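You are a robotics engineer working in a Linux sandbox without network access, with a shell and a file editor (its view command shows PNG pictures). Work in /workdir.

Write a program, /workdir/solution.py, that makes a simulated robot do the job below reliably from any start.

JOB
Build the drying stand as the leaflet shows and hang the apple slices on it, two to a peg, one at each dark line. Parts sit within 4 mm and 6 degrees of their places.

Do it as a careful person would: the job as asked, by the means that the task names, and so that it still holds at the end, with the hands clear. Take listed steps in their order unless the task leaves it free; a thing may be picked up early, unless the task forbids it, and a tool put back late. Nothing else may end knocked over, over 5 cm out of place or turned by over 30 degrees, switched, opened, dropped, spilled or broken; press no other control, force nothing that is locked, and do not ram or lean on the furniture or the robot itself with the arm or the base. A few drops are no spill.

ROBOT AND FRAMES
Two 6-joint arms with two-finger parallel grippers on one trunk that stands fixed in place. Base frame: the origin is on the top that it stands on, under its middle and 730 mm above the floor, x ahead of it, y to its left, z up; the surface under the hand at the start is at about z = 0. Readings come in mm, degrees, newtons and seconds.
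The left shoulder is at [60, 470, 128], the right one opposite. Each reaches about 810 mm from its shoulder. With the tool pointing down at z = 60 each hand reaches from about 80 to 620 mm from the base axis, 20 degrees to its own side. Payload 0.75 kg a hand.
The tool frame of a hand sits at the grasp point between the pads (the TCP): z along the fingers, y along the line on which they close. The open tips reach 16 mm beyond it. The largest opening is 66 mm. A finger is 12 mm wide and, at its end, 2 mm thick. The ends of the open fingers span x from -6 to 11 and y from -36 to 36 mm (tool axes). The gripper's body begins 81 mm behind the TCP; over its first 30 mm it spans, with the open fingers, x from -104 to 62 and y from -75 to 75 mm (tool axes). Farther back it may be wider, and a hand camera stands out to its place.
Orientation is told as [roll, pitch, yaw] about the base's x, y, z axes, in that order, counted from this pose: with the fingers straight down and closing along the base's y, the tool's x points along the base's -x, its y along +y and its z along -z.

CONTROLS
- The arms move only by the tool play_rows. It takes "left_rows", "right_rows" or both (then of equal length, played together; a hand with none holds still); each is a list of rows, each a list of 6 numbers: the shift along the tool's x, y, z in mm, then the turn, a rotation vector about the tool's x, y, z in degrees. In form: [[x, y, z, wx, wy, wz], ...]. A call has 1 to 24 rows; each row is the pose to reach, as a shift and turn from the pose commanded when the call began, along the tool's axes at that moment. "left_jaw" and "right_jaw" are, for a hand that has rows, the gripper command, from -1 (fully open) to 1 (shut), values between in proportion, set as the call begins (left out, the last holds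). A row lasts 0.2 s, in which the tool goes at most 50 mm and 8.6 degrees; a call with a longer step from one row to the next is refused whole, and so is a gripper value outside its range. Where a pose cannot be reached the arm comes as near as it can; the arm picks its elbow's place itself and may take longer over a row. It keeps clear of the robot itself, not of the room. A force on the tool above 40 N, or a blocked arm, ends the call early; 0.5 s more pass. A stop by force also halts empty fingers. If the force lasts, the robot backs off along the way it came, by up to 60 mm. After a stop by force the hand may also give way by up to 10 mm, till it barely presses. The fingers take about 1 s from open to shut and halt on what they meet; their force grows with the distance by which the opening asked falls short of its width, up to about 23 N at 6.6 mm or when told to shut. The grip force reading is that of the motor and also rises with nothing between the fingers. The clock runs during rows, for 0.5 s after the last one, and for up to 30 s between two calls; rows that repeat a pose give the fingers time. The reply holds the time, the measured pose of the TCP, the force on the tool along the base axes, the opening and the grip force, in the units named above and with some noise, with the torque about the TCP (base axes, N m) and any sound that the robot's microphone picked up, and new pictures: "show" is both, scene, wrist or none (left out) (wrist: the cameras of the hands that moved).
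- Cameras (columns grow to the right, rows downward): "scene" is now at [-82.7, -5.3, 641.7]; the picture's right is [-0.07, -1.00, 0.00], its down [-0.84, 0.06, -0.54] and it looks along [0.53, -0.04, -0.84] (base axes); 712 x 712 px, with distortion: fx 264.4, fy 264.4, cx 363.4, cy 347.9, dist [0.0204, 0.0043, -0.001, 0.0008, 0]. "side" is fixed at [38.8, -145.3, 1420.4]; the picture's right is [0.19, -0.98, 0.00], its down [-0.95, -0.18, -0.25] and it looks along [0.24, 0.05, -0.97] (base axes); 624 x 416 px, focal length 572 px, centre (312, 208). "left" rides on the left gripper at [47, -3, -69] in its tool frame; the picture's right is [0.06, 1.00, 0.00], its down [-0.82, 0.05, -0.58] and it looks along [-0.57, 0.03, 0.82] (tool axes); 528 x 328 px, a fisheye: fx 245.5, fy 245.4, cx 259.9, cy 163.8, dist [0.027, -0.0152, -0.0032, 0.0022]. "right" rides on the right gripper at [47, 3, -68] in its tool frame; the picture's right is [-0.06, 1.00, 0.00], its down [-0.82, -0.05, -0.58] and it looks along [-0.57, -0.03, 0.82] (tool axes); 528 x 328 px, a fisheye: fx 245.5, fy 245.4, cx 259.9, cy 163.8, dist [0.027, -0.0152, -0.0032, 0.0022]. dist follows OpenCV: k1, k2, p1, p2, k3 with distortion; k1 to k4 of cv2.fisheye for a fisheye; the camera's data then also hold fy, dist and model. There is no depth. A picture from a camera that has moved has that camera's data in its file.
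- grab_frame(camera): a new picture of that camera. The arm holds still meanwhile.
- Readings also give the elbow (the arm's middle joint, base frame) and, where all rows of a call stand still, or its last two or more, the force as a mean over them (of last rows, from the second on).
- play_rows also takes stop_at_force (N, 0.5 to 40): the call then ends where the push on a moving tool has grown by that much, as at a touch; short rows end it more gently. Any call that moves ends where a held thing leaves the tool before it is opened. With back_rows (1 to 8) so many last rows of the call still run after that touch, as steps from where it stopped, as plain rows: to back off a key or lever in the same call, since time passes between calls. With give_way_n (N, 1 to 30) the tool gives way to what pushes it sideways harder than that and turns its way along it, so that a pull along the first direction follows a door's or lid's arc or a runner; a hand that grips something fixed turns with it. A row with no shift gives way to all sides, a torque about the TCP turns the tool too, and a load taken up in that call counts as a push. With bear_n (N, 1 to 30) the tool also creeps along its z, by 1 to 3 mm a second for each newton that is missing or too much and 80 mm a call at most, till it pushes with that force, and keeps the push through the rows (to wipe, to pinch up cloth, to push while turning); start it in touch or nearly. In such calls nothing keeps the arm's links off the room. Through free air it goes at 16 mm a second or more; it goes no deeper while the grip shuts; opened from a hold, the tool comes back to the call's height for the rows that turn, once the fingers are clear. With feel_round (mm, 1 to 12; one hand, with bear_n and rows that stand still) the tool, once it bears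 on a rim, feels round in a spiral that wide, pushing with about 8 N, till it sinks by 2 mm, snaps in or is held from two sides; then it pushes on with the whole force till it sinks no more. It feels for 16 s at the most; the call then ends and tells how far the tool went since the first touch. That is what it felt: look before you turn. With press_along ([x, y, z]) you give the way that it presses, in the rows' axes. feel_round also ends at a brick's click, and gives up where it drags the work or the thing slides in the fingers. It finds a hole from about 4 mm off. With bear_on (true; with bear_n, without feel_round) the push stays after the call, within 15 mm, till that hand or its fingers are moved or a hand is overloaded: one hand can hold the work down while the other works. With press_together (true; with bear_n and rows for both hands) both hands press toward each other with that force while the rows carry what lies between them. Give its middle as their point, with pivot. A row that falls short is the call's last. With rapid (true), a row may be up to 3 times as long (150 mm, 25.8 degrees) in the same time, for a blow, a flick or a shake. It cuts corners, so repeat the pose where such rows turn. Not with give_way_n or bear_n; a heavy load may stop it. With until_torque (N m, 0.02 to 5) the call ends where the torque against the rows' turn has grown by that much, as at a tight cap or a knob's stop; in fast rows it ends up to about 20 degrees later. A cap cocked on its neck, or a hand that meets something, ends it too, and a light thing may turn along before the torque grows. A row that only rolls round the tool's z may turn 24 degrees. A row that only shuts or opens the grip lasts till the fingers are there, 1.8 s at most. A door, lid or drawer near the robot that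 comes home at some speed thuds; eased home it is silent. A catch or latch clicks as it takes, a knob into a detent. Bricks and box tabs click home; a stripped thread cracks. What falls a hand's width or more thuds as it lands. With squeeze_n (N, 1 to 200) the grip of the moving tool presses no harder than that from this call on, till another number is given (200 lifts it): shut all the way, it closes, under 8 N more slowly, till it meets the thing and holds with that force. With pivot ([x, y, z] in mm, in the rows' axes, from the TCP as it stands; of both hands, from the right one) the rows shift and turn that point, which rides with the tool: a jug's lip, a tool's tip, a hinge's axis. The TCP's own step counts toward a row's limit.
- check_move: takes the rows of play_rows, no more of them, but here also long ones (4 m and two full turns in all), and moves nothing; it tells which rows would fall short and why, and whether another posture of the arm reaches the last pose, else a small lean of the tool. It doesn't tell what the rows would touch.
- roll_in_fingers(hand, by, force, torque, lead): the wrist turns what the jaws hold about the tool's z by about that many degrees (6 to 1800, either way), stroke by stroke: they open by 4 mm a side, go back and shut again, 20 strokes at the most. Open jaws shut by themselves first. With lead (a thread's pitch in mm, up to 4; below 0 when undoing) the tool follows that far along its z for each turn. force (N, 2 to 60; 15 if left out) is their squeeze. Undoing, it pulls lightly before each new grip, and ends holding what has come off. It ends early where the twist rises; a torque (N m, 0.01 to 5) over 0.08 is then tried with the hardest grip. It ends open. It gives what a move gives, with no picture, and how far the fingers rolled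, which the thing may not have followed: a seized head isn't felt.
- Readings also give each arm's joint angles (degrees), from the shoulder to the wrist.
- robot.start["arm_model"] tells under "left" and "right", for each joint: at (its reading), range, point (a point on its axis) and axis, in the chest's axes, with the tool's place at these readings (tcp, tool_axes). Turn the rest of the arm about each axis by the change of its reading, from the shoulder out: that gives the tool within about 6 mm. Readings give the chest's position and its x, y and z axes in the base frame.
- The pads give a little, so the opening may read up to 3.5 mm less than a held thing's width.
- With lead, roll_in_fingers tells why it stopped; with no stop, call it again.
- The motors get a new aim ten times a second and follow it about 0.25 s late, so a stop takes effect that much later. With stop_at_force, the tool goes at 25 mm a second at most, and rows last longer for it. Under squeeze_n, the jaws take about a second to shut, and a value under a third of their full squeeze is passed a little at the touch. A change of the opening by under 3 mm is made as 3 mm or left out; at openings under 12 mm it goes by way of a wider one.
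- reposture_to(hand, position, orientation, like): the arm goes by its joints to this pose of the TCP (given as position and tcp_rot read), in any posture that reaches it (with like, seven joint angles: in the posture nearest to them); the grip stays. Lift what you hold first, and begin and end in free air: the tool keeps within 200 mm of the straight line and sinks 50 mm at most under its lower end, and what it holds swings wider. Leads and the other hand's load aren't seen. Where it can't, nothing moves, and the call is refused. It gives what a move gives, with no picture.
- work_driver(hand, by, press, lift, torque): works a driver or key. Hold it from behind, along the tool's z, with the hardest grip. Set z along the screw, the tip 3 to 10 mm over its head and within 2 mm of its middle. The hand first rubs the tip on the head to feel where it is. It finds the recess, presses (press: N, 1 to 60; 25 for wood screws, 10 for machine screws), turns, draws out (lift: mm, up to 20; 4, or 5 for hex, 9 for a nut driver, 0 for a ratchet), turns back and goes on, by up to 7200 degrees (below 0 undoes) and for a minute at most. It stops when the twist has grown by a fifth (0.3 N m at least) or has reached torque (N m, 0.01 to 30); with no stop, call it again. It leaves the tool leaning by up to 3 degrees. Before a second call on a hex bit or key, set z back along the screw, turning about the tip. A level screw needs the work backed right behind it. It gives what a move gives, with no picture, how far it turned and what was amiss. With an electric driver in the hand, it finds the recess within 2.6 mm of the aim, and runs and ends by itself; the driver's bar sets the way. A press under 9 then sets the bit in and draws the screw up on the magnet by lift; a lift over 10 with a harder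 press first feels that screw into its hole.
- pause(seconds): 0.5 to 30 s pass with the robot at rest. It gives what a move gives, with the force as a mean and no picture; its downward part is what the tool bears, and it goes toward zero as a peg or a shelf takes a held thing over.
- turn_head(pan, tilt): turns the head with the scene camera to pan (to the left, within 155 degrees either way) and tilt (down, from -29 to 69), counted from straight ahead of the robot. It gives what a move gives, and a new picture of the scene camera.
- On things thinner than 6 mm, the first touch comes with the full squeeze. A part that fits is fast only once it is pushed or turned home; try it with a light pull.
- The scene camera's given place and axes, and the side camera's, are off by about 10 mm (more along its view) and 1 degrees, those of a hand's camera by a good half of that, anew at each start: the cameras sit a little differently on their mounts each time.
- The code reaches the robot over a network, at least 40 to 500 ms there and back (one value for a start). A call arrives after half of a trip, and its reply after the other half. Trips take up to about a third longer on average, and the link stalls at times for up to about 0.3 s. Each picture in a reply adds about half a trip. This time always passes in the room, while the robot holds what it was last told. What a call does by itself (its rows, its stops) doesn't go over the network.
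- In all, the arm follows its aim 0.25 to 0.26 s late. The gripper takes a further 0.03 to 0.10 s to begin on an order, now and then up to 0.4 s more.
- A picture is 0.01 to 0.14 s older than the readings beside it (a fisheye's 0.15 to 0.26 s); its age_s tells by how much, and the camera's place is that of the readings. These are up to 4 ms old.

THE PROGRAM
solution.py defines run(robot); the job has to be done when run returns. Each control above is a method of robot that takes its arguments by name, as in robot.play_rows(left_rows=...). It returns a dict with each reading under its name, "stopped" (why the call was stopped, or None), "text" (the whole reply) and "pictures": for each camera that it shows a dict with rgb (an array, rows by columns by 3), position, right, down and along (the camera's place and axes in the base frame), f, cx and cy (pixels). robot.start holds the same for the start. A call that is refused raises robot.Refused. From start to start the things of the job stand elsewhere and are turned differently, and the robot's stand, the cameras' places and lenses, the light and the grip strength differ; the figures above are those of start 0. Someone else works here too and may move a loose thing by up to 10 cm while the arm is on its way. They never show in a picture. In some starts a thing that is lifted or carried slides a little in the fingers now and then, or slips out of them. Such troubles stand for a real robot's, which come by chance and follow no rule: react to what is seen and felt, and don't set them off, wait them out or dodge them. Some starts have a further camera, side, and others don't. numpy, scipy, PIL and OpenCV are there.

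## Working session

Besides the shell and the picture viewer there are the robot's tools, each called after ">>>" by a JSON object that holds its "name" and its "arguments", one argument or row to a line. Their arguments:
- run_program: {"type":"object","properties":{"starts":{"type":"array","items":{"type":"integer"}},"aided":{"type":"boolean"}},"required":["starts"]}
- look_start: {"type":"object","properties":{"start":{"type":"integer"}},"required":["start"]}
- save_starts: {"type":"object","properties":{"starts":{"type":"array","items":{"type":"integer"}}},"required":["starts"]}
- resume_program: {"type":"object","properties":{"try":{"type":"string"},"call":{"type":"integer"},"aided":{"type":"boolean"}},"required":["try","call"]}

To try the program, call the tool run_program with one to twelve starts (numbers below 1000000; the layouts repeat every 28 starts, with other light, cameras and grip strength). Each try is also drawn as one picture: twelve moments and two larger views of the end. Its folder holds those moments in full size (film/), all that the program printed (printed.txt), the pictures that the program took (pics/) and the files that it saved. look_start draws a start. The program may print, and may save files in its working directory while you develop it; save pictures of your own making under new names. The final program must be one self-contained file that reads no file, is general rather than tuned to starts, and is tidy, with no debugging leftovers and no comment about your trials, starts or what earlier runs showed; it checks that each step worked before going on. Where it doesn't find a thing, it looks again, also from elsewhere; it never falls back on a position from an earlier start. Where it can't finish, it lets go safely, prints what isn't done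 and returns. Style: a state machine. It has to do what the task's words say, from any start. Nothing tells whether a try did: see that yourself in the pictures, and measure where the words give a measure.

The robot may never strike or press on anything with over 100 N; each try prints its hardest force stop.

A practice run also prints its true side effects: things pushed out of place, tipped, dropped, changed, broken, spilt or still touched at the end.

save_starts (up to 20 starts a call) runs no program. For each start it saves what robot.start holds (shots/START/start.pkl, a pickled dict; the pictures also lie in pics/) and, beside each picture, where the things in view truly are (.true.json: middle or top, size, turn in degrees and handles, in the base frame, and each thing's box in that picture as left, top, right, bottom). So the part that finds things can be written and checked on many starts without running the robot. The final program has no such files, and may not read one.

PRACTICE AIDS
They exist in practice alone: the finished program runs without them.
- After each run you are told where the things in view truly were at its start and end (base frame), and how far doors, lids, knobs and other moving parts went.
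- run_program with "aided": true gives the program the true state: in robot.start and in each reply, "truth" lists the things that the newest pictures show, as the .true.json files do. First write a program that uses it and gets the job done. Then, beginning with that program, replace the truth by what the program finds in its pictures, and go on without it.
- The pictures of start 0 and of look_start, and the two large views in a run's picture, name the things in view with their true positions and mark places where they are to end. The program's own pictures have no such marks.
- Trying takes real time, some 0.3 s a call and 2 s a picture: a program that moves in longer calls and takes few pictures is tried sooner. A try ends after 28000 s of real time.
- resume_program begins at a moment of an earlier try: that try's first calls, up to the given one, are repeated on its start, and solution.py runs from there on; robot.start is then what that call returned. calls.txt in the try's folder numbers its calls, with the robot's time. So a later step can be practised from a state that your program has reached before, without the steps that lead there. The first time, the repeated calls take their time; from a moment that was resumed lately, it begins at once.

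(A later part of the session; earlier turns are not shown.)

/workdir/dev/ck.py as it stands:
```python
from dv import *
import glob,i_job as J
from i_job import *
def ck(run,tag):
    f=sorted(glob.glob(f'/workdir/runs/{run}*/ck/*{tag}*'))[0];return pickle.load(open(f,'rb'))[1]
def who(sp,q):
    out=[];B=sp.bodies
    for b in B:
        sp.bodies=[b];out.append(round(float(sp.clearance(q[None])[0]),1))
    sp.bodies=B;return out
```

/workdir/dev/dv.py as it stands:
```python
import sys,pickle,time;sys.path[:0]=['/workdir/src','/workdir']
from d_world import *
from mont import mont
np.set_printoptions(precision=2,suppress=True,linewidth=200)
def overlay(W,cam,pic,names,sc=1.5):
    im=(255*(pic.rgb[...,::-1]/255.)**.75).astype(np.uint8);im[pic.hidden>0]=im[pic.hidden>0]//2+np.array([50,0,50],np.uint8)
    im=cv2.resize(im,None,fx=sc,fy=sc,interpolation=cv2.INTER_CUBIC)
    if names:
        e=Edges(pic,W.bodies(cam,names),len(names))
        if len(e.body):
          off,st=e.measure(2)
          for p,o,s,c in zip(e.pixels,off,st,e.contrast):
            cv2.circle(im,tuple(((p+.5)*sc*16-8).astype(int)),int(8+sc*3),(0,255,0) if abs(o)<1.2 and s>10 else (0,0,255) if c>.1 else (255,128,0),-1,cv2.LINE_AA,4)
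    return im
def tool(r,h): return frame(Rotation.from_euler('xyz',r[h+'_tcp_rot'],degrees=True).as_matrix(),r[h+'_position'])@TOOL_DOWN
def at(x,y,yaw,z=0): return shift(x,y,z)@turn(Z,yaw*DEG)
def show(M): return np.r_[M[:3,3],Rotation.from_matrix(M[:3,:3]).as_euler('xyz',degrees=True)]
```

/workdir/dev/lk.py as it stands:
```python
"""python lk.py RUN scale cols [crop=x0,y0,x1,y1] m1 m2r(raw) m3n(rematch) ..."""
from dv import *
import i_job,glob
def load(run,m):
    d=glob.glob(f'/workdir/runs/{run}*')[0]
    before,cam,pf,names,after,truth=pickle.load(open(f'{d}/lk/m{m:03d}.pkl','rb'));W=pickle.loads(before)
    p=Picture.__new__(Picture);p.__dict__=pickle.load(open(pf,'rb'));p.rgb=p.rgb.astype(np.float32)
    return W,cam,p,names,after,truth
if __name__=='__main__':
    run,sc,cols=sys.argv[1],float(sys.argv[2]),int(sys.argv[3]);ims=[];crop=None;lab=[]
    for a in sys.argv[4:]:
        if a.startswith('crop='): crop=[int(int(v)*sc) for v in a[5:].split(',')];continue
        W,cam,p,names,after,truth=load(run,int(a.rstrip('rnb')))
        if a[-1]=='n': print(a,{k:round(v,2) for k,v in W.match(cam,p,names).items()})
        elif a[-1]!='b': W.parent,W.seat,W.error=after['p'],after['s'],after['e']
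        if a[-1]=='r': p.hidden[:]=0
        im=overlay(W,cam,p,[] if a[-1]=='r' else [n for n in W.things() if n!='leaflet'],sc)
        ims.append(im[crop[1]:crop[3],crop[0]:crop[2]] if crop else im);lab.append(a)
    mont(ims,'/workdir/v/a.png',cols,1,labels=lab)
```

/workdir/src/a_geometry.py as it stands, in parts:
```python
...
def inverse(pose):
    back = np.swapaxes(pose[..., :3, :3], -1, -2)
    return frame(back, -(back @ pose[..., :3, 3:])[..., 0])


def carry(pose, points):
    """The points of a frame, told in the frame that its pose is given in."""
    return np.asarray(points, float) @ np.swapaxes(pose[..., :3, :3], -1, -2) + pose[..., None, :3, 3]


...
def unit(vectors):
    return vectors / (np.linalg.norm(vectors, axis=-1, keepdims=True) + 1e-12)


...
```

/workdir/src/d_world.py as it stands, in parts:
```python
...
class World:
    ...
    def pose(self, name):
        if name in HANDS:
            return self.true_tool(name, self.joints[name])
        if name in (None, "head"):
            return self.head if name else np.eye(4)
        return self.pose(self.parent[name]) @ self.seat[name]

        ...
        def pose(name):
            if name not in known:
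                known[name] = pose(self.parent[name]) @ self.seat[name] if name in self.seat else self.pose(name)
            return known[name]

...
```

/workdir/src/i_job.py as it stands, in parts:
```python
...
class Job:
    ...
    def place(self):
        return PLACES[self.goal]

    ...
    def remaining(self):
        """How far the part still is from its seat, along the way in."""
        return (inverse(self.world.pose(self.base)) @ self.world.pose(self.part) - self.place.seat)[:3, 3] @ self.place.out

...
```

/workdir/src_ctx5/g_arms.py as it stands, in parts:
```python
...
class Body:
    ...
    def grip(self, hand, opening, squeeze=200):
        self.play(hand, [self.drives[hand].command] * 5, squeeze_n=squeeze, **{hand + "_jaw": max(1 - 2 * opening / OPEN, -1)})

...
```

>>> {"name": "run_program", "arguments": {
  "starts": [56,58,59,60,61,62,63,64]
}}

```text
start 56: the program ran to its end; ended at 943 s after 487 calls; force stops 0; side effects: gr peg is still touched; picture: runs/022_start56/film.png
truly, at the start (base frame, mm): drying stand foot middle [497.0, -120.0, 29.0], turned 180.0 degrees; forked mast middle [362.0, 287.0, 73.0], turned 162.0 degrees; cross bar middle [190.0, -94.0, 15.0], turned 88.0 degrees; drying peg middle [334.0, 147.0, 27.0], turned -101.0 degrees; cored apple slice middle [424.0, -364.0, 38.0], turned -103.0 degrees; cored apple slice middle [406.0, -442.0, 38.0], turned -103.0 degrees; drying peg middle [326.0, 104.0, 27.0], turned -101.0 degrees; cored apple slice middle [467.0, -374.0, 38.0], turned -103.0 degrees; cored apple slice middle [449.0, -451.0, 38.0], turned -103.0 degrees; drying peg middle [318.0, 65.0, 27.0], turned -101.0 degrees; cored apple slice middle [510.0, -383.0, 38.0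], turned -103.0 degrees; cored apple slice middle [492.0, -461.0, 38.0], turned -103.0 degrees; drying peg middle [310.0, 24.0, 27.0], turned -101.0 degrees; cored apple slice middle [553.0, -393.0, 38.0], turned -103.0 degrees; cored apple slice middle [535.0, -471.0, 38.0], turned -103.0 degrees; peg rest middle [312.0, 86.0, 14.0], turned -101.0 degrees
truly, at the end (base frame, mm): drying stand foot middle [485.0, -156.0, 29.0], turned -166.0 degrees; forked mast middle [498.0, -209.0, 97.0], turned -165.0 degrees; cross bar middle [498.0, -209.0, 154.0], turned -163.0 degrees; drying peg middle [306.0, -462.0, 289.0], turned 169.0 degrees; cored apple slice middle [424.0, -364.0, 38.0], turned -103.0 degrees; cored apple slice middle [406.0, -442.0, 38.0], turned -103.0 degrees; drying peg middle [437.0, -167.0, 152.0], turned 6.0 degrees; cored apple slice middle [467.0, -374.0, 38.0], turned -103.0 degrees; cored apple slice middle [449.0, -451.0, 38.0], turned -103.0 degrees; drying peg middle [523.0, -141.0, 152.0], turned -161.0 degrees; cored apple slice middle [510.0, -383.0, 38.0], turned -103.0 degrees; cored apple slice middle [492.0, -461.0, 38.0], turned -103.0 degrees; drying peg middle [599.0, -118.0, 152.0], turned -162.0 degrees; cored apple slice middle [553.0, -393.0, 38.0], turned -103.0 degrees; cored apple slice middle [535.0, -471.0, 38.0], turned -103.0 degrees; slice rack middle [479.0, -417.0, 12.0], turned -103.0 degrees
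end DONE 5 calls 487 real 943

start 58: the program ran to its end; ended at 729 s after 384 calls; force stops 0; side effects: none; picture: runs/022_start58/film.png
truly, at the start (base frame, mm): drying stand foot middle [476.0, -133.0, 29.0], turned -176.0 degrees; forked mast middle [125.0, -63.0, 73.0], turned -44.0 degrees; cross bar middle [111.0, -272.0, 15.0], turned -39.0 degrees; drying peg middle [346.0, 179.0, 27.0], turned -123.0 degrees; cored apple slice middle [310.0, -298.0, 38.0], turned -107.0 degrees; cored apple slice middle [287.0, -375.0, 38.0], turned -107.0 degrees; drying peg middle [322.0, 142.0, 27.0], turned -123.0 degrees; cored apple slice middle [352.0, -311.0, 38.0], turned -107.0 degrees; cored apple slice middle [329.0, -388.0, 38.0], turned -107.0 degrees; drying peg middle [300.0, 108.0, 27.0], turned -123.0 degrees; cored apple slice middle [394.0, -324.0, 38.0], turned -107.0 degrees; cored apple slice middle [371.0, -401.0, 38.0], turned -107.0 degrees; drying peg middle [278.0, 73.0, 27.0], turned -123.0 degrees; cored apple slice middle [436.0, -337.0, 38.0], turned -107.0 degrees; cored apple slice middle [413.0, -414.0, 38.0], turned -107.0 degrees; peg rest middle [303.0, 130.0, 14.0], turned -123.0 degrees
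truly, at the end (base frame, mm): drying stand foot middle [475.0, -137.0, 29.0], turned -175.0 degrees; forked mast middle [480.0, -192.0, 97.0], turned -175.0 degrees; cross bar middle [480.0, -192.0, 154.0], turned 4.0 degrees; drying peg middle [346.0, 179.0, 27.0], turned -123.0 degrees; cored apple slice middle [310.0, -298.0, 38.0], turned -107.0 degrees; cored apple slice middle [287.0, -375.0, 38.0], turned -107.0 degrees; drying peg middle [467.0, -28.0, 23.0], turned 18.0 degrees; cored apple slice middle [352.0, -311.0, 38.0], turned -107.0 degrees; cored apple slice middle [329.0, -388.0, 38.0], turned -107.0 degrees; drying peg middle [520.0, -131.0, 152.0], turned -175.0 degrees; cored apple slice middle [394.0, -324.0, 38.0], turned -107.0 degrees; cored apple slice middle [371.0, -401.0, 38.0], turned -107.0 degrees; drying peg middle [601.0, -126.0, 151.0], turned -177.0 degrees; cored apple slice middle [436.0, -337.0, 38.0], turned -107.0 degrees; cored apple slice middle [413.0, -414.0, 38.0], turned -107.0 degrees; slice rack middle [362.0, -356.0, 12.0], turned -107.0 degrees
end DONE 5 calls 384 real 737

start 59: the program ran to its end; ended at 1142 s after 526 calls; force stops 0; side effects: none; picture: runs/022_start59/film.png
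truly, at the start (base frame, mm): drying stand foot middle [479.0, -190.0, 29.0], turned 3.0 degrees; forked mast middle [261.0, 34.0, 73.0], turned 120.0 degrees; cross bar middle [119.0, -219.0, 15.0], turned 82.0 degrees; drying peg middle [345.0, 267.0, 27.0], turned -80.0 degrees; cored apple slice middle [245.0, -406.0, 38.0], turned -75.0 degrees; cored apple slice middle [266.0, -484.0, 38.0], turned -75.0 degrees; drying peg middle [353.0, 224.0, 27.0], turned -80.0 degrees; cored apple slice middle [287.0, -395.0, 38.0], turned -75.0 degrees; cored apple slice middle [308.0, -472.0, 38.0], turned -75.0 degrees; drying peg middle [360.0, 184.0, 27.0], turned -80.0 degrees; cored apple slice middle [330.0, -384.0, 38.0], turned -75.0 degrees; cored apple slice middle [351.0, -461.0, 38.0], turned -75.0 degrees; drying peg middle [367.0, 143.0, 27.0], turned -80.0 degrees; cored apple slice middle [372.0, -372.0, 38.0], turned -75.0 degrees; cored apple slice middle [393.0, -450.0, 38.0], turned -75.0 degrees; peg rest middle [347.0, 202.0, 14.0], turned -80.0 degrees
truly, at the end (base frame, mm): drying stand foot middle [479.0, -190.0, 29.0], turned 3.0 degrees; forked mast middle [476.0, -136.0, 97.0], turned 3.0 degrees; cross bar middle [476.0, -138.0, 155.0], turned -177.0 degrees; drying peg middle [356.0, -201.0, 148.0], turned -177.0 degrees; cored apple slice middle [433.0, -188.0, 143.0], turned 177.0 degrees; cored apple slice middle [604.0, -181.0, 143.0], turned -20.0 degrees; drying peg middle [435.0, -197.0, 148.0], turned -175.0 degrees; cored apple slice middle [356.0, -191.0, 143.0], turned 2.0 degrees; cored apple slice middle [522.0, -185.0, 143.0], turned -6.0 degrees; drying peg middle [522.0, -195.0, 148.0], turned -4.0 degrees; cored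 apple slice middle [438.0, -232.0, 138.0], turned 2.0 degrees; cored apple slice middle [605.0, -226.0, 137.0], turned -3.0 degrees; drying peg middle [604.0, -190.0, 148.0], turned -7.0 degrees; cored apple slice middle [359.0, -236.0, 138.0], turned 3.0 degrees; cored apple slice middle [523.0, -232.0, 137.0], turned -3.0 degrees; slice rack middle [318.0, -428.0, 12.0], turned -75.0 degrees
end DONE 14 calls 526 real 1018

start 60: the program ran to its end; ended at 1122 s after 533 calls; force stops 0; side effects: none; picture: runs/022_start60/film.png
truly, at the start (base frame, mm): drying stand foot middle [467.0, -132.0, 29.0], turned -2.0 degrees; forked mast middle [226.0, 223.0, 73.0], turned -19.0 degrees; cross bar middle [159.0, -98.0, 15.0], turned 71.0 degrees; drying peg middle [321.0, 165.0, 27.0], turned -86.0 degrees; cored apple slice middle [358.0, -296.0, 38.0], turned -94.0 degrees; cored apple slice middle [353.0, -376.0, 38.0], turned -94.0 degrees; drying peg middle [323.0, 122.0, 27.0], turned -86.0 degrees; cored apple slice middle [402.0, -299.0, 38.0], turned -94.0 degrees; cored apple slice middle [397.0, -379.0, 38.0], turned -94.0 degrees; drying peg middle [326.0, 81.0, 27.0], turned -86.0 degrees; cored apple slice middle [446.0, -302.0, 38.0], turned -94.0 degrees; cored apple slice middle [441.0, -382.0, 38.0], turned -94.0 degrees; drying peg middle [329.0, 39.0, 27.0], turned -86.0 degrees; cored apple slice middle [490.0, -305.0, 38.0], turned -94.0 degrees; cored apple slice middle [485.0, -385.0, 38.0], turned -94.0 degrees; peg rest middle [315.0, 101.0, 14.0], turned -86.0 degrees
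truly, at the end (base frame, mm): drying stand foot middle [467.0, -132.0, 29.0], turned -2.0 degrees; forked mast middle [469.0, -78.0, 97.0], turned -2.0 degrees; cross bar middle [469.0, -80.0, 155.0], turned 178.0 degrees; drying peg middle [341.0, -132.0, 148.0], turned -13.0 degrees; cored apple slice middle [592.0, -133.0, 143.0], turned -25.0 degrees; cored apple slice middle [425.0, -125.0, 143.0], turned -5.0 degrees; drying peg middle [424.0, -135.0, 148.0], turned -4.0 degrees; cored apple slice middle [510.0, -130.0, 143.0], turned 174.0 degrees; cored apple slice middle [340.0, -121.0, 143.0], turned -5.0 degrees; drying peg middle [510.0, -139.0, 148.0], turned -8.0 degrees; cored apple slice middle [588.0, -177.0, 138.0], turned -9.0 degrees; cored apple slice middle [424.0, -172.0, 138.0], turned -2.0 degrees; drying peg middle [590.0, -142.0, 148.0], turned -13.0 degrees; cored apple slice middle [509.0, -176.0, 138.0], turned -9.0 degrees; cored apple slice middle [340.0, -169.0, 138.0], turned 179.0 degrees; slice rack middle [421.0, -341.0, 12.0], turned -94.0 degrees
end DONE 14 calls 533 real 1008

start 61: the program ran to its end; ended at 745 s after 300 calls; force stops 0; side effects: gr peg is still touched; picture: runs/022_start61/film.png
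truly, at the start (base frame, mm): drying stand foot middle [413.0, -188.0, 29.0], turned -179.0 degrees; forked mast middle [309.0, 42.0, 73.0], turned -89.0 degrees; cross bar middle [175.0, -134.0, 15.0], turned -75.0 degrees; drying peg middle [312.0, 245.0, 27.0], turned -55.0 degrees; cored apple slice middle [237.0, -429.0, 38.0], turned -53.0 degrees; cored apple slice middle [285.0, -494.0, 38.0], turned -53.0 degrees; drying peg middle [336.0, 209.0, 27.0], turned -55.0 degrees; cored apple slice middle [273.0, -403.0, 38.0], turned -53.0 degrees; cored apple slice middle [320.0, -467.0, 38.0], turned -53.0 degrees; drying peg middle [360.0, 176.0, 27.0], turned -55.0 degrees; cored apple slice middle [308.0, -377.0, 38.0], turned -53.0 degrees; cored apple slice middle [356.0, -441.0, 38.0], turned -53.0 degrees; drying peg middle [383.0, 142.0, 27.0], turned -55.0 degrees; cored apple slice middle [343.0, -350.0, 38.0], turned -53.0 degrees; cored apple slice middle [391.0, -414.0, 38.0], turned -53.0 degrees; peg rest middle [340.0, 187.0, 14.0], turned -55.0 degrees
truly, at the end (base frame, mm): drying stand foot middle [414.0, -190.0, 29.0], turned -180.0 degrees; forked mast middle [414.0, -245.0, 97.0], turned 179.0 degrees; cross bar middle [414.0, -245.0, 154.0], turned -2.0 degrees; drying peg middle [311.0, 246.0, 27.0], turned -55.0 degrees; cored apple slice middle [237.0, -429.0, 38.0], turned -53.0 degrees; cored apple slice middle [285.0, -494.0, 38.0], turned -53.0 degrees; drying peg middle [336.0, 210.0, 27.0], turned -55.0 degrees; cored apple slice middle [273.0, -403.0, 38.0], turned -53.0 degrees; cored apple slice middle [320.0, -467.0, 38.0], turned -53.0 degrees; drying peg middle [304.0, -473.0, 289.0], turned -14.0 degrees;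 cored apple slice middle [308.0, -377.0, 38.0], turned -53.0 degrees; cored apple slice middle [356.0, -441.0, 38.0], turned -53.0 degrees; drying peg middle [543.0, -192.0, 152.0], turned 178.0 degrees; cored apple slice middle [343.0, -350.0, 38.0], turned -53.0 degrees; cored apple slice middle [391.0, -414.0, 38.0], turned -53.0 degrees; slice rack middle [314.0, -422.0, 12.0], turned -53.0 degrees
end DONE 3 calls 300 real 678

start 62: the program ran to its end; ended at 1449 s after 580 calls; force stops 0; side effects: none; picture: runs/022_start62/film.png
truly, at the start (base frame, mm): drying stand foot middle [444.0, -126.0, 29.0], turned -84.0 degrees; forked mast middle [198.0, -37.0, 73.0], turned 137.0 degrees; cross bar middle [276.0, -271.0, 15.0], turned 85.0 degrees; drying peg middle [424.0, 249.0, 27.0], turned -105.0 degrees; cored apple slice middle [441.0, -377.0, 38.0], turned -100.0 degrees; cored apple slice middle [428.0, -456.0, 38.0], turned -100.0 degrees; drying peg middle [412.0, 206.0, 27.0], turned -105.0 degrees; cored apple slice middle [485.0, -384.0, 38.0], turned -100.0 degrees; cored apple slice middle [471.0, -463.0, 38.0], turned -100.0 degrees; drying peg middle [402.0, 167.0, 27.0], turned -105.0 degrees; cored apple slice middle [528.0, -392.0, 38.0], turned -100.0 degrees; cored apple slice middle [515.0, -470.0, 38.0], turned -100.0 degrees; drying peg middle [391.0, 127.0, 27.0], turned -105.0 degrees; cored apple slice middle [572.0, -399.0, 38.0], turned -100.0 degrees; cored apple slice middle [558.0, -478.0, 38.0], turned -100.0 degrees; peg rest middle [398.0, 190.0, 14.0], turned -105.0 degrees
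truly, at the end (base frame, mm): drying stand foot middle [447.0, -125.0, 29.0], turned -85.0 degrees; forked mast middle [502.0, -120.0, 97.0], turned 95.0 degrees; cross bar middle [502.0, -121.0, 154.0], turned -85.0 degrees; drying peg middle [457.0, -250.0, 150.0], turned 92.0 degrees; cored apple slice middle [439.0, -1.0, 144.0], turned -83.0 degrees; cored apple slice middle [459.0, -169.0, 144.0], turned 97.0 degrees; drying peg middle [449.0, -170.0, 150.0], turned 94.0 degrees; cored apple slice middle [487.0, -384.0, 38.0], turned -98.0 degrees; cored apple slice middle [465.0, -250.0, 144.0], turned 96.0 degrees; drying peg middle [397.0, -72.0, 30.0], turned 89.0 degrees; cored apple slice middle [528.0, -392.0, 38.0], turned -100.0 degrees; cored apple slice middle [515.0, -470.0, 38.0], turned -100.0 degrees; drying peg middle [430.0, -2.0, 150.0], turned -88.0 degrees; cored apple slice middle [572.0, -399.0, 39.0], turned -100.0 degrees; cored apple slice middle [558.0, -478.0, 38.0], turned -100.0 degrees; slice rack middle [500.0, -427.0, 12.0], turned -100.0 degrees
end DONE 9 calls 580 real 1349

start 63: the program ran to its end; ended at 1165 s after 571 calls; force stops 0; side effects: none; picture: runs/022_start63/film.png
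truly, at the start (base frame, mm): drying stand foot middle [392.0, -165.0, 29.0], turned 166.0 degrees; forked mast middle [260.0, 261.0, 73.0], turned 73.0 degrees; cross bar middle [138.0, -165.0, 15.0], turned -90.0 degrees; drying peg middle [424.0, 145.0, 27.0], turned -113.0 degrees; cored apple slice middle [419.0, -387.0, 38.0], turned -79.0 degrees; cored apple slice middle [434.0, -466.0, 38.0], turned -79.0 degrees; drying peg middle [407.0, 105.0, 27.0], turned -113.0 degrees; cored apple slice middle [462.0, -379.0, 38.0], turned -79.0 degrees; cored apple slice middle [477.0, -457.0, 38.0], turned -79.0 degrees; drying peg middle [391.0, 68.0, 27.0], turned -113.0 degrees; cored apple slice middle [505.0, -371.0, 38.0], turned -79.0 degrees; cored apple slice middle [520.0, -449.0, 38.0], turned -79.0 degrees; drying peg middle [374.0, 29.0, 27.0], turned -113.0 degrees; cored apple slice middle [548.0, -362.0, 38.0], turned -79.0 degrees; cored apple slice middle [563.0, -441.0, 38.0], turned -79.0 degrees; peg rest middle [389.0, 90.0, 14.0], turned -113.0 degrees
truly, at the end (base frame, mm): drying stand foot middle [392.0, -166.0, 29.0], turned 166.0 degrees; forked mast middle [378.0, -217.0, 97.0], turned -14.0 degrees; cross bar middle [378.0, -216.0, 155.0], turned -14.0 degrees; drying peg middle [272.0, -129.0, 148.0], turned 164.0 degrees; cored apple slice middle [345.0, -158.0, 143.0], turned 166.0 degrees; cored apple slice middle [515.0, -195.0, 142.0], turned 7.0 degrees; drying peg middle [348.0, -149.0, 148.0], turned 168.0 degrees; cored apple slice middle [269.0, -139.0, 143.0], turned 166.0 degrees; cored apple slice middle [434.0, -178.0, 142.0], turned 167.0 degrees; drying peg middle [437.0, -169.0, 147.0], turned 164.0 degrees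; cored apple slice middle [356.0, -111.0, 138.0], turned -9.0 degrees; cored apple slice middle [525.0, -153.0, 136.0], turned -9.0 degrees; drying peg middle [516.0, -187.0, 147.0], turned 169.0 degrees; cored apple slice middle [281.0, -93.0, 138.0], turned 167.0 degrees; cored apple slice middle [447.0, -134.0, 137.0], turned 9.0 degrees; slice rack middle [490.0, -414.0, 12.0], turned -79.0 degrees
end DONE 14 calls 571 real 1100

start 64: the program ran to its end; ended at 1031 s after 501 calls; force stops 0; side effects: none; picture: runs/022_start64/film.png
truly, at the start (base frame, mm): drying stand foot middle [533.0, -207.0, 29.0], turned -167.0 degrees; forked mast middle [202.0, -94.0, 73.0], turned 135.0 degrees; cross bar middle [298.0, -125.0, 15.0], turned -93.0 degrees; drying peg middle [397.0, 257.0, 27.0], turned -94.0 degrees; cored apple slice middle [260.0, -440.0, 38.0], turned -73.0 degrees; cored apple slice middle [284.0, -517.0, 38.0], turned -73.0 degrees; drying peg middle [394.0, 213.0, 27.0], turned -94.0 degrees; cored apple slice middle [302.0, -427.0, 38.0], turned -73.0 degrees; cored apple slice middle [326.0, -504.0, 38.0], turned -73.0 degrees; drying peg middle [391.0, 173.0, 27.0], turned -94.0 degrees; cored apple slice middle [344.0, -415.0, 38.0], turned -73.0 degrees; cored apple slice middle [368.0, -491.0, 38.0], turned -73.0 degrees; drying peg middle [388.0, 131.0, 27.0], turned -94.0 degrees; cored apple slice middle [387.0, -402.0, 38.0], turned -73.0 degrees; cored apple slice middle [410.0, -478.0, 38.0], turned -73.0 degrees; peg rest middle [383.0, 194.0, 14.0], turned -94.0 degrees
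truly, at the end (base frame, mm): drying stand foot middle [533.0, -207.0, 29.0], turned -167.0 degrees; forked mast middle [545.0, -259.0, 97.0], turned 13.0 degrees; cross bar middle [544.0, -258.0, 155.0], turned -167.0 degrees; drying peg middle [409.0, -231.0, 148.0], turned 15.0 degrees; cored apple slice middle [490.0, -220.0, 143.0], turned -173.0 degrees; cored apple slice middle [655.0, -181.0, 143.0], turned 36.0 degrees; drying peg middle [489.0, -212.0, 148.0], turned 16.0 degrees; cored apple slice middle [411.0, -240.0, 143.0], turned 17.0 degrees; cored apple slice middle [575.0, -201.0, 143.0], turned 21.0 degrees; drying peg middle [574.0, -192.0, 148.0], turned -167.0 degrees; cored apple slice middle [482.0, -176.0, 138.0], turned 17.0 degrees; cored apple slice middle [647.0, -137.0, 138.0], turned 27.0 degrees; drying peg middle [654.0, -173.0, 148.0], turned -164.0 degrees; cored apple slice middle [402.0, -194.0, 138.0], turned 19.0 degrees; cored apple slice middle [566.0, -158.0, 138.0], turned 37.0 degrees; slice rack middle [335.0, -459.0, 12.0], turned -73.0 degrees
end DONE 14 calls 501 real 974
```

```bash
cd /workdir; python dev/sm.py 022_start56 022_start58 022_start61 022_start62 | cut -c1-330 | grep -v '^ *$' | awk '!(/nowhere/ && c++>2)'
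```

```text
# 022_start56
c23 s L>R lp23,p11,p1, [ 0. 0. -1.4 -0.1 -0.5 -0.1]
c84 f R lp20,p8,p0, [-0.1 -0.4 -0. 0.1 0.6 -0.4]
c113 h1 R lp9,p4,-0, [-0.1 0.1 0.1 2.1 0. -2.2]
c152 h2 R lp8,p0, [-0. -0.2 0. 1.7 -0. -0.4]
c188 h3 L lp23,23, WITHDRAW33,L lp23,23, WITHDRAW31,L lp23,23, WITHDRAW31,L lp8,p1, [ 0. -1.2 -0. 0.8 -0. 0.1]
c277 h4 L lp24,24, WITHDRAW34,L lp23,23, WITHDRAW37,L lp24,24, WITHDRAW34,L lp24,24, WITHDRAW34,L lp23,24, WITHDRAW34,L>
   !! Trouble in HAND_OVER: the peg0 is not where it should be <m249 c401 r p0:0.50>
    RECOVERL>
   !! Trouble in HAND_OVER: the peg0 is not where it should be <m257 c420 r p0:0.19>
    RECOVERL>
   !! Trouble in HAND_OVER: the peg0 is not where it should be <m268 c441 r p0:0.36>
    RECOVERL>
   !! Trouble in HAND_OVER: the peg0 is not where it should be <m276 c459 r p0:0.58>
    RECOVERL>R>
   !! Trouble in GIVE_UP: there is no place to put the peg0 down
   !! Not done: hole 4, inner line of peg 3, inner line of peg 1, inner line of peg 4, inner line of peg 2, outer line of peg 3, outer line of peg 1, outer 
# 022_start58
c23 s R lp24,p12,p1,p-1, [-0.1 -0.2 -1.2 0.1 -0.8 0. ]
c57 f R lp22,p8,p-0, [-0.1 -0.1 0.1 0.6 0.7 -0.3]
c90 h1 R lp10,7,p2,1,p1, [-0. -1.1 -0. 0.8 0. 0.4]
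c136 h2 R lp8,p0, [-0.1 -0.3 0.1 1.5 0. 0.5]
c163 h3 L lp23,24, WITHDRAW28,L lp23,23, WITHDRAW25,L lp23,23, WITHDRAW27,L lp23,24, WITHDRAW26,L lp23,23, WITHDRAW26,L lp23,25, WITHDRAW28,L lp23,23, WITHDRAW24,L lp25,25, WITHDRAW26,L lp24,24, WITHDRAW25,L lp23,23, WITHDRAW25,L lp23,24, WITHDRAW unseen<m275 c381 l p1:0.09>
   !! Not done: hole 1, hole 3, hole 4, inner line of peg 3, inner line of peg 1, inner line of peg 4, inner line of peg 2, outer line of peg 3, outer line 
# 022_start61
c23 s R lp24,p10,p-1, [ 0.1 -0.1 -0.8 0. -0.1 0.1]
c55 f R lp19,p7,p-0, [-0.1 0.1 -0.2 -0.1 0.2 -0.4]
c85 h1 R lp10,8,p1, [ 0. -0.9 -0. 1.4 -0. 1.4]
c118 h2 L lp22,24, WITHDRAW34,L>R>L lp22,24, WITHDRAW34,L>R>L lp22,24, WITHDRAW35,L>R>
   !! Trouble in GIVE_UP: there is no place to put the peg2 down
   !! Not done: hole 2, hole 3, hole 4, inner line of peg 3, inner line of peg 1, inner line of peg 4, inner line of peg 2, outer line of peg 3, outer line 
# 022_start62
c23 s R lp31,26,p18,14,p4,p-0, [ 0. 0.1 -0.9 0. 0.1 0.1]
c72 f R lp22,p9,p-0, [-0.1 -0. -0. 0.3 -0. 0.5]
c109 h1 L lp23,23, WITHDRAW35,L lp22,22, WITHDRAW35,L lp22,22, WITHDRAW34,L lp6,p0, [ 0. -0.7 0.1 0.3 -0. -0.4]
c195 h2 L lp23,23, WITHDRAW34,L lp7,p0, [ 0.1 -0.3 0.1 1.2 -0. 0.4]
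c243 h3 L>R lp22,22, WITHDRAW29,R lp20,6,p0, [-0.1 -0.2 -0. 1.4 -0. -0.8]
c316 h4 L>R lp11,p0, [-0.1 -0.4 0. 1. -0. -0.6]
c367 i3 R lp6, [-0.2 0.3 -0.1 0.3 0. -0. ]
c398 i1 R lp6, [-0.1 -0.4 -0.1 -0.6 0. -0.1]
c426 i4 R lp6, [ 0.6 -1.2 -0.1 0.3 0. 0.4]
c456 i2 R
   !! Trouble in BRING: the peg2 is not where it should be <m277 c473 r s1:0.99>
    RECOVERR
   !! Trouble in BRING: the peg2 is not where it should be <m285 c485 r s1:1.00>
    RECOVERR
   !! Trouble in BRING: the peg2 is not where it should be <m293 c497 r s1:0.98>
    RECOVERR
   !! Trouble in BRING: the peg2 is not where it should be <m301 c509 r s1:0.96>
    RECOVERR
   !! Trouble in BRING: the peg2 is not where it should be <m309 c521 r s1:0.99>
    RECOVERR
   !! Trouble in BRING: the peg2 is not where it should be <m317 c533 r s1:0.99>
    RECOVERR
   !! Trouble in BRING: the peg2 is not where it should be <m325 c545 r s1:1.00>
    RECOVERR
   !! Trouble in BRING: the peg2 is not where it should be <m333 c557 r s1:0.98>
    RECOVERR
   !! Trouble in BRING: the peg2 is not where it should be <m341 c569 r s1:0.96>
    RECOVER
   !! Not done: hole 2, inner line of peg 2, outer line of peg 3, outer line of peg 1, outer line of peg 4, outer line of peg 2
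```

```bash
cd /workdir; awk '/^== c163 /,/^== c218 /' runs/022_start58/log.txt | cut -c1-150 | head -75
```

```text
== c163 t339 real334 CHOOSE peg2 hole 2 None
== c163 t339 real334 PICK peg2 hole 3 None
      c164 r moved 405.1 miss 1.92 mm 0.28 deg [-0.03 -0.26  0.23 -0.04  0.16 -0.28] [-1 -1  1  1  1  1]
      c167 l moved 397.5 miss 2.30 mm 0.51 deg [ 0.06 -0.12  0.37 -0.02 -0.54  0.08] [-1  1  1  1 -1  1]
   m128 c168 l rest:0.87 p0:0.90 p1:0.96
      c169 l moved 36.1 miss 0.95 mm 0.45 deg [-0.01  0.06  0.07  0.22 -0.19 -0.68] [ 1  1 -1  1 -1 -1]
   m129 c170 l rest:0.86 p0:0.94 p1:0.96
      c171 l moved 17.2 miss 1.76 mm 0.13 deg [ 0.25 -0.11  0.16  0.45 -0.08 -0.22] [ 1  1 -1  1 -1 -1]
      c172 l moved 7.4 miss 0.85 mm 0.10 deg [-0.09 -0.06 -0.05 -0.09  0.12  0.06] [ 1  1 -1  1 -1 -1]
      c176 l moved 43.3 miss 1.17 mm 0.29 deg [ 0.    0.3  -0.33 -0.27  0.19  0.05] [ 0 -1 -1 -1  1  1]
   m130 c177 l p1:0.89
== c177 t370 real354 DECIDE peg1 hole 3 left
== c177 t370 real354 BRING peg1 hole 3 left
      c179 l moved 267.7 miss 2.03 mm 0.09 deg [-0.03 -0.33  0.14 -0.25 -0.21  0.31] [ 1  1 -1  1  1  1]
   m131 c180 l foot:0.99 mast:0.98 bar:0.99
   m132 c180 l p1:0.96
== c180 t378 real362 LINE_UP peg1 hole 3 left
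      c181 l moved 16.5 miss 2.92 mm 0.24 deg [-0.33  0.13 -0.19 -0.32  0.33  0.26] [-1  1 -1 -1 -1  1]
   m133 c182 l foot:0.97 mast:0.98 bar:0.95
   m134 c182 l p1:0.96
      c183 l moved 3.8 miss 1.59 mm 0.39 deg [ 0.1   0.06  0.08  0.36 -0.23 -0.58] [ 1  1 -1 -1 -1  1]
      c184 l moved 3.1 miss 2.22 mm 0.42 deg [ 0.08  0.   -0.23 -0.66 -0.02  0.55] [-1 -1 -1 -1  1  1]
      c185 l moved 1.6 miss 1.13 mm 0.12 deg [ 0.07 -0.06  0.13 -0.01  0.06 -0.08] [-1  0  1  1  0 -1]
      c186 l moved 0.2 miss 1.01 mm 0.12 deg [ 0.06 -0.04  0.12 -0.02  0.07 -0.07] [-1  1 -1  0 -1  1]
   m135 c187 l foot:0.97 mast:0.96 bar:0.99
   m136 c187 l p1:0.95
      c188 l moved 1.7 miss 1.12 mm 0.33 deg [ 0.12 -0.11  0.13  0.46  0.01 -0.65] [-1  1 -1 -1 -1  1]
      c189 l moved 0.8 miss 1.06 mm 0.27 deg [ 0.08  0.07 -0.12  0.08  0.08  0.17] [-1  1 -1 -1  0  1]
      c190 l moved 1.2 miss 0.23 mm 0.25 deg [-0.09  0.03 -0.11 -0.47  0.02  0.22] [-1 -1  1 -1 -1 -1]
== c190 t391 real373 PUSH peg1 hole 3 left
push [ -0.  -24.8   0.1   0.1  -0.2   0.2]
   m137 c192 l foot:0.94 mast:0.98 bar:0.97
   m138 c192 l p1:0.95
     [ -4.8 -22.8  -0.1   3.9   0.5  -3.9] [-5.1, 12.8, 2.5]
   m139 c195 l foot:0.89 mast:0.98 bar:0.98
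   m140 c195 l p1:0.95
     [ -6.7 -23.5  -1.1   3.8   1.   -3.7] [-0.2, 3.5, 3.6]
== c195 t403 real388 WITHDRAW peg1 hole 3 left
   m141 c198 l foot:0.98 mast:0.98 bar:0.97
   m142 c198 l p1:0.95
     [ -6.9 -28.   -1.3   0.5  -0.   -3.3] [3.5, -8.2, -3.2]
== c198 t407 real393 DECIDE peg1 hole 3 left
== c198 t407 real394 BRING peg1 hole 3 left
      c199 l moved 18.5 miss 4.00 mm 0.52 deg [-0.21  0.18  0.14  0.03  0.01  0.22] [-1 -1  1 -1  1  1]
   m143 c200 l foot:0.97 mast:0.99 bar:0.95
   m144 c200 l p1:0.95
== c200 t410 real397 LINE_UP peg1 hole 3 left
      c201 l moved 12.6 miss 3.55 mm 0.38 deg [ 0.08 -0.39  0.24  0.01  0.12 -0.2 ] [-1  1 -1 -1 -1  1]
   m145 c202 l foot:0.96 mast:0.98 bar:0.99
   m146 c202 l p1:0.96
      c203 l moved 5.1 miss 0.72 mm 0.29 deg [-0.02  0.05 -0.12 -0.41  0.17  0.29] [-1  1 -1 -1 -1  1]
      c204 l moved 2.9 miss 2.18 mm 0.65 deg [-0.01  0.08 -0.09  0.46 -0.46 -0.  ] [ 1 -1  1  1 -1 -1]
      c205 l moved 1.4 miss 0.98 mm 0.28 deg [-0.02  0.06 -0.05  0.36 -0.01 -0.14] [ 0 -1  1 -1  1  0]
      c206 l moved 1.7 miss 1.05 mm 0.10 deg [ 0.05  0.04  0.08  0.11 -0.02 -0.2 ] [ 1 -1  1 -1  0  1]
      c207 l moved 0.8 miss 0.74 mm 0.28 deg [ 0.04 -0.04  0.09 -0.09 -0.01 -0.21] [-1 -1 -1 -1  0  1]
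   m147 c208 l foot:0.96 mast:0.96 bar:0.99
   m148 c208 l p1:0.96
      c209 l moved 1.7 miss 2.07 mm 0.34 deg [ 0.12  0.09 -0.24 -0.47 -0.03  0.39] [-1  1 -1 -1 -1  1]
      c210 l moved 1.9 miss 1.41 mm 0.27 deg [0.06 0.11 0.07 0.2  0.12 0.03] [-1 -1  1  1  0 -1]
      c211 l moved 1.2 miss 0.23 mm 0.27 deg [ 0.04  0.02  0.07  0.31  0.09 -0.52] [-1 -1 -1 -1 -1  0]
== c211 t423 real409 PUSH peg1 hole 3 left
push [ -0.1 -25.1   0.1   0.2  -0.1  -0.1]
   m149 c213 l foot:0.74 mast:0.97 bar:0.98
   m150 c213 l p1:0.96
     [ -4.5 -23.    2.    5.3   0.4   0.2] [-3.8, 12.8, 3.0]
   m151 c216 l foot:0.89 mast:0.97 bar:0.99
   m152 c216 l p1:0.95
     [ -7.2 -23.4   0.2   5.2   0.8   0.8] [-2.6, 6.2, 4.1]
== c216 t435 real424 WITHDRAW peg1 hole 3 left
   m153 c219 l foot:0.96 mast:0.96 bar:0.99
   m154 c219 l p1:0.96
     [ -8.2 -24.9   2.7   1.1  -0.6   1.6] [4.0, -9.3, -3.0]
== c219 t440 real429 DECIDE peg1 hole 3 left
== c219 t440 real430 BRING peg1 hole 3 left
      c220 l moved 19.3 miss 3.04 mm 0.25 deg [-0.22  0.16  0.21  0.24  0.38 -0.55] [ 1 -1  1  1  1 -1]
```

```bash
cd /workdir/dev; python lk.py 022_start58 4 2 crop=190,20,330,150 148r 148 150r 150
```

```text
(no output)
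```

View /workdir/v/a.png

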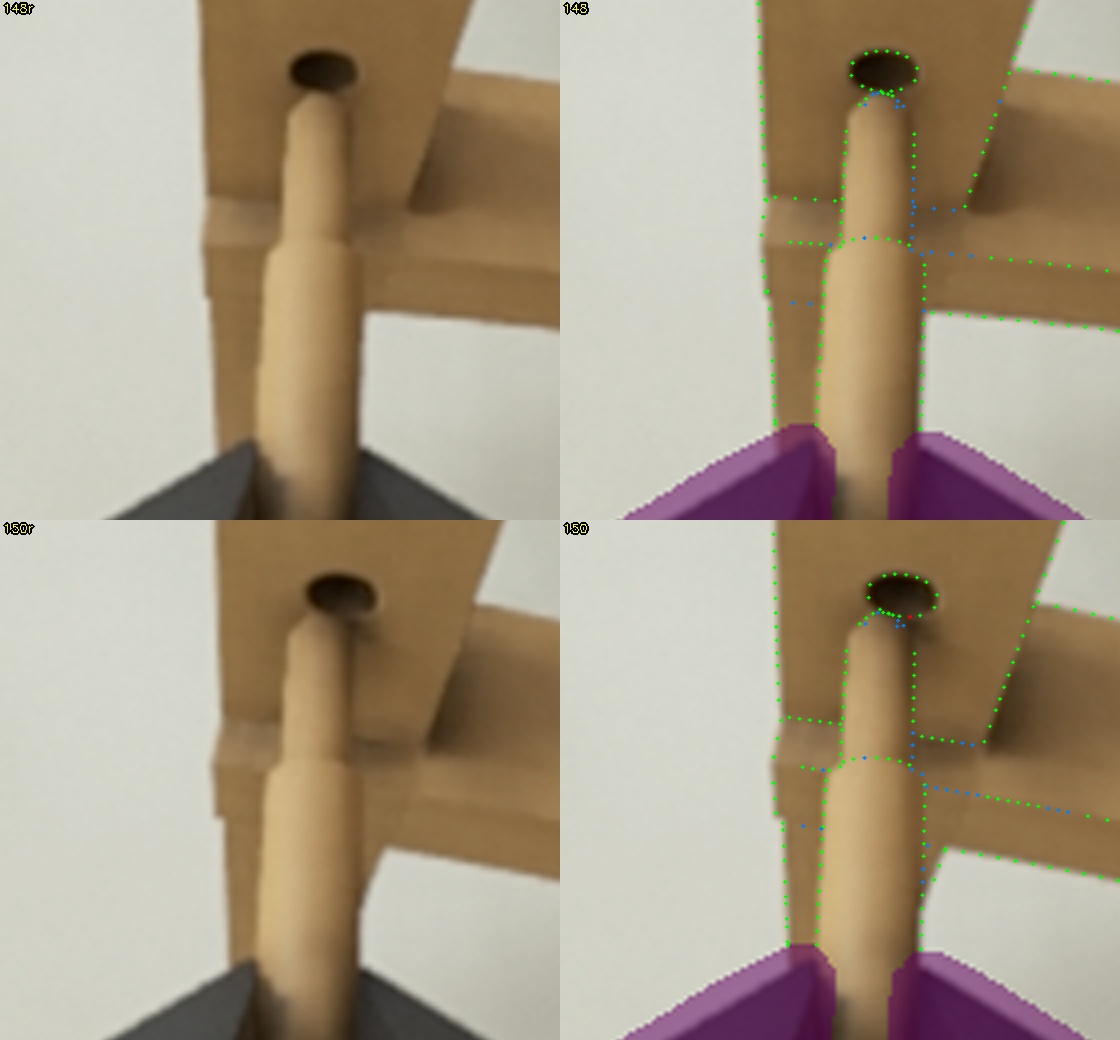

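```bash
cd /workdir/dev; cat > t54.py <<'E'
from ck import *
import re
for d in sorted(glob.glob('/workdir/runs/02[12]*')):
    fs=sorted(glob.glob(d+'/ck/*.pkl'));prev=None;out=[];planned=None;n=0
    J_=[(f,f.split('/')[-1].split('_',1)[1].rsplit('_',1)[0]) for f in fs]
    for i,(f,st) in enumerate(J_):
        if st not in('PUSH','DECIDE'): continue
        j=pickle.load(open(f,'rb'))[1]
        if j.place.kind!='peg': continue
        W=j.world;cam=W.seat[j.hand+' camera'][:3,3]
        tip=lambda s:carry(s,[(0,22,0)])[0]
        if st=='DECIDE':
            if any(j.grip.pose is g.pose for g in GRIPS['peg']): planned=inverse(j.grip.pose);n=0
            continue
        if j.remaining()<23: continue
        n+=1
        if n>2: continue
        sight=unit(tip(planned)-cam);dv=tip(W.seat[j.part])-tip(planned)
        k=next((x for x in J_[i+1:] if x[1] in('WITHDRAW','RELEASE','PUSH','RECOVER')))
        j2=pickle.load(open(k[0],'rb'))[1]
        ang=np.degrees(np.arccos(sight@planned[:3,1]))
        roll=(inverse(W.pose('bar'))@W.pose(j.hand+' camera'))[:3,3]-j.place.seat[:3,3]
        out.append('%s%s range%+.1f lat%.1f ang%.0f roll%.0f ->%.0f'%(j.hand[0],j.goal[-1],dv@sight,np.linalg.norm(dv-sight*(dv@sight)),ang,np.degrees(np.arctan2(roll[0],roll[2])),j2.remaining()))
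    print(d[-11:],' | '.join(out))
E
python t54.py
```

```text
Traceback (most recent call last):
  File "/workdir/dev/t54.py", line 18, in <module>
    sight=unit(tip(planned)-cam);dv=tip(W.seat[j.part])-tip(planned)
               ~~~^^^^^^^^^
  File "/workdir/dev/t54.py", line 11, in <lambda>
    tip=lambda s:carry(s,[(0,22,0)])[0]
                 ~~~~~^^^^^^^^^^^^^^
  File "/workdir/src/a_geometry.py", line 51, in carry
    return np.asarray(points, float) @ np.swapaxes(pose[..., :3, :3], -1, -2) + pose[..., None, :3, 3]
                                                   ~~~~^^^^^^^^^^^^^
TypeError: 'NoneType' object is not subscriptable
```

```bash
cd /workdir; grep -n 'p2:' runs/022_start62/log.txt | sed -E 's/.*(m[0-9]+ c[0-9]+ .).*(p2:[0-9.]+).*/\1 \2/' | awk '{printf "%s; ", $0}' | cut -c1-2500; echo; grep '^==' runs/022_start62/log.txt | grep -E 'PICK|RELEASE' | cut -c1-70 | head -24 | awk '{printf "%s %s %s %s; ",$2,$5,$6,$(NF-1)}'
```

```text
m7 c6 s p2:0.97; m8 c6 s p2:0.83; m16 c8 l p2:0.60; m17 c8 l p2:0.50; m29 c12 l p2:0.88; m51 c20 r p2:0.51; m56 c22 r p2:0.84; m98 c114 l p2:0.92; m99 c116 l p2:0.97; m148 c198 l p2:0.97; m149 c200 l p2:0.98; m150 c207 l p2:0.96; m152 c209 l p2:0.96; m154 c211 l p2:0.96; m156 c214 l p2:0.96; m158 c223 l p2:0.98; m160 c226 l p2:0.98; m162 c229 l p2:0.97; m164 c231 l p2:0.97; m166 c233 l p2:0.98; m168 c235 l p2:0.98; m170 c237 l p2:0.98; m172 c239 l p2:0.96; m173 c243 l p2:0.90; m181 c283 r p2:0.95; m183 c285 r p2:0.96; m185 c289 r p2:0.96; m187 c292 r p2:0.96; m189 c295 r p2:0.96; m191 c298 r p2:0.96; m193 c300 r p2:0.93; m195 c302 r p2:0.94; m197 c305 r p2:0.92; m199 c307 r p2:0.94; m201 c310 r p2:0.00; m203 c312 r p2:0.06; m205 c316 r p2:0.02; m225 c367 r p2:0.06; m233 c387 r p2:0.48; m235 c389 r p2:0.74; m237 c392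 r p2:0.13; m239 c398 r p2:0.07; m251 c426 r p2:0.01; m255 c444 r p2:0.00; m257 c446 r p2:0.00; m259 c448 r p2:0.00; m261 c450 r p2:0.10; m264 c456 r p2:0.09; m265 c456 r p2:0.12; m266 c456 r p2:0.12; m274 c473 r p2:0.00; m275 c473 r p2:0.00; m276 c473 r p2:0.00; m279 c482 s p2:0.22; m282 c485 r p2:0.00; m283 c485 r p2:0.00; m284 c485 r p2:0.00; m287 c494 s p2:0.18; m290 c497 r p2:0.00; m291 c497 r p2:0.02; m292 c497 r p2:0.00; m295 c506 s p2:0.23; m298 c509 r p2:0.00; m299 c509 r p2:0.00; m300 c509 r p2:0.00; m303 c518 s p2:0.28; m306 c521 r p2:0.00; m307 c521 r p2:0.00; m308 c521 r p2:0.00; m311 c530 s p2:0.21; m314 c533 r p2:0.00; m315 c533 r p2:0.00; m316 c533 r p2:0.00; m319 c542 s p2:0.15; m322 c545 r p2:0.00; m323 c545 r p2:0.00; m324 c545 r p2:0.00; m327 c554 s p2:0.14; m330 c557 r p2:0.02; m331 c557 r p2:0.00; m332 c557 r p2:0.00; m335 c566 s p2:0.21; m338 c569 r p2:0.00; m339 c569 r p2:0.00; m340 c569 r p2:0.00; 

c23 PICK None socket; c68 RELEASE mast socket; c72 PICK mast fork; c105 RELEASE bar fork; c109 PICK bar 1; c191 RELEASE peg3 1; c195 PICK peg3 2; c239 RELEASE peg2 2; c243 PICK peg2 3; c312 RELEASE peg1 3; c316 PICK peg1 4; c363 RELEASE peg0 4; c367 PICK peg0 3; c393 RELEASE slice4 3; c398 PICK slice4 1; c421 RELEASE slice0 1; c426 PICK slice0 4; c451 RELEASE slice5 4; c456 PICK slice5 2; 
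```

```bash
cd /workdir/dev; sed -i 's/if any(j.grip.pose is g.pose for g in GRIPS\[.peg.\])/if any(np.allclose(j.grip.pose,g.pose) for g in GRIPS["peg"])/' t54.py; python t54.py; awk '/^== c302 /,/^== c316 /' ../runs/022_start62/log.txt | cut -c1-120;  python lk.py 022_start62 1 2 197r 199r 201r 203r
```

```text
/021_start0 r1 range-0.8 lat1.4 ang71 roll64 ->9 | r2 range-1.2 lat0.3 ang71 roll64 ->9 | l3 range-0.6 lat0.7 ang49 roll29 ->11 | l3 range-6.2 lat4.5 ang49 roll30 ->23
/021_start1 l1 range+0.6 lat0.7 ang48 roll-4 ->11 | l2 range-0.6 lat0.4 ang48 roll-19 ->6 | r3 range-0.3 lat1.1 ang70 roll1 ->8 | r4 range-0.6 lat0.3 ang70 roll1 ->9
021_start16 r4 range-0.1 lat0.4 ang84 roll-27 ->10 | l3 range+0.8 lat0.9 ang110 roll-30 ->8 | l2 range+2.0 lat0.1 ang110 roll-15 ->9 | l1 range+0.4 lat0.6 ang46 roll14 ->8
/021_start4 r4 range+0.0 lat0.3 ang44 roll6 ->11 | r3 range+0.4 lat1.2 ang44 roll6 ->7 | r2 range+0.2 lat0.3 ang44 roll5 ->23 | r2 range-2.3 lat1.6 ang44 roll5 ->8 | r1 range-1.1 lat1.3 ang44 roll5 ->10
022_start56 r1 range-0.5 lat1.0 ang110 roll35 ->9 | r2 range-2.4 lat0.6 ang74 roll64 ->8 | l3 range-0.7 lat2.1 ang53 roll89 ->23 | l3 range-1.4 lat2.4 ang53 roll89 ->23 | l4 range-0.6 lat1.0 ang48 roll89 ->24 | l4 range-0.5 lat1.0 ang48 roll74 ->23
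022_start58 r1 range-0.2 lat0.9 ang46 roll29 ->7 | r2 range-0.7 lat0.5 ang73 roll46 ->8 | l3 range-0.1 lat0.8 ang53 roll86 ->23 | l3 range+0.2 lat0.5 ang53 roll86 ->23
022_start59 r4 range-1.3 lat0.6 ang45 roll-14 ->9 | r3 range-2.0 lat0.2 ang45 roll1 ->7 | r2 range-0.6 lat0.3 ang62 roll1 ->13 | r1 range-1.3 lat0.4 ang62 roll1 ->7
022_start60 r4 range+0.9 lat0.5 ang50 roll-15 ->22 | r4 range+1.0 lat0.6 ang50 roll-30 ->4 | r3 range+1.6 lat0.6 ang50 roll0 ->8 | r2 range+1.5 lat1.6 ang50 roll0 ->8 | r1 range+1.2 lat0.5 ang50 roll-0 ->8
022_start61 r1 range+0.1 lat0.4 ang50 roll76 ->8 | l2 range-0.1 lat1.1 ang48 roll88 ->23 | l2 range-1.4 lat0.4 ang48 roll88 ->23 | l2 range-0.6 lat0.7 ang48 roll88 ->24
022_start62 l1 range+1.4 lat2.0 ang45 roll-18 ->23 | l1 range+1.3 lat2.0 ang45 roll-18 ->22 | l2 range+1.3 lat0.3 ang50 roll-32 ->23 | l2 range-1.3 lat0.4 ang50 roll-32 ->7 | r3 range-0.4 lat0.6 ang67 roll5 ->22 | r3 range-0.2 lat0.7 ang67 roll5 ->6 | r4 range-0.8 lat0.6 ang67 roll5 ->11
022_start63 r1 range-0.0 lat0.6 ang58 roll74 ->12 | r2 range-1.8 lat0.9 ang69 roll30 ->22 | r2 range-1.6 lat0.8 ang69 roll29 ->6 | l3 range-0.5 lat0.4 ang48 roll31 ->23 | l3 range-0.6 lat0.5 ang48 roll30 ->5 | l4 range-0.5 lat0.4 ang48 roll16 ->12
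022_start64 r1 range+0.8 lat1.1 ang60 roll75 ->11 | r2 range-0.5 lat1.1 ang60 roll45 ->8 | r3 range+0.6 lat0.7 ang66 roll30 ->9 | r4 range-0.9 lat1.8 ang66 roll16 ->9
```

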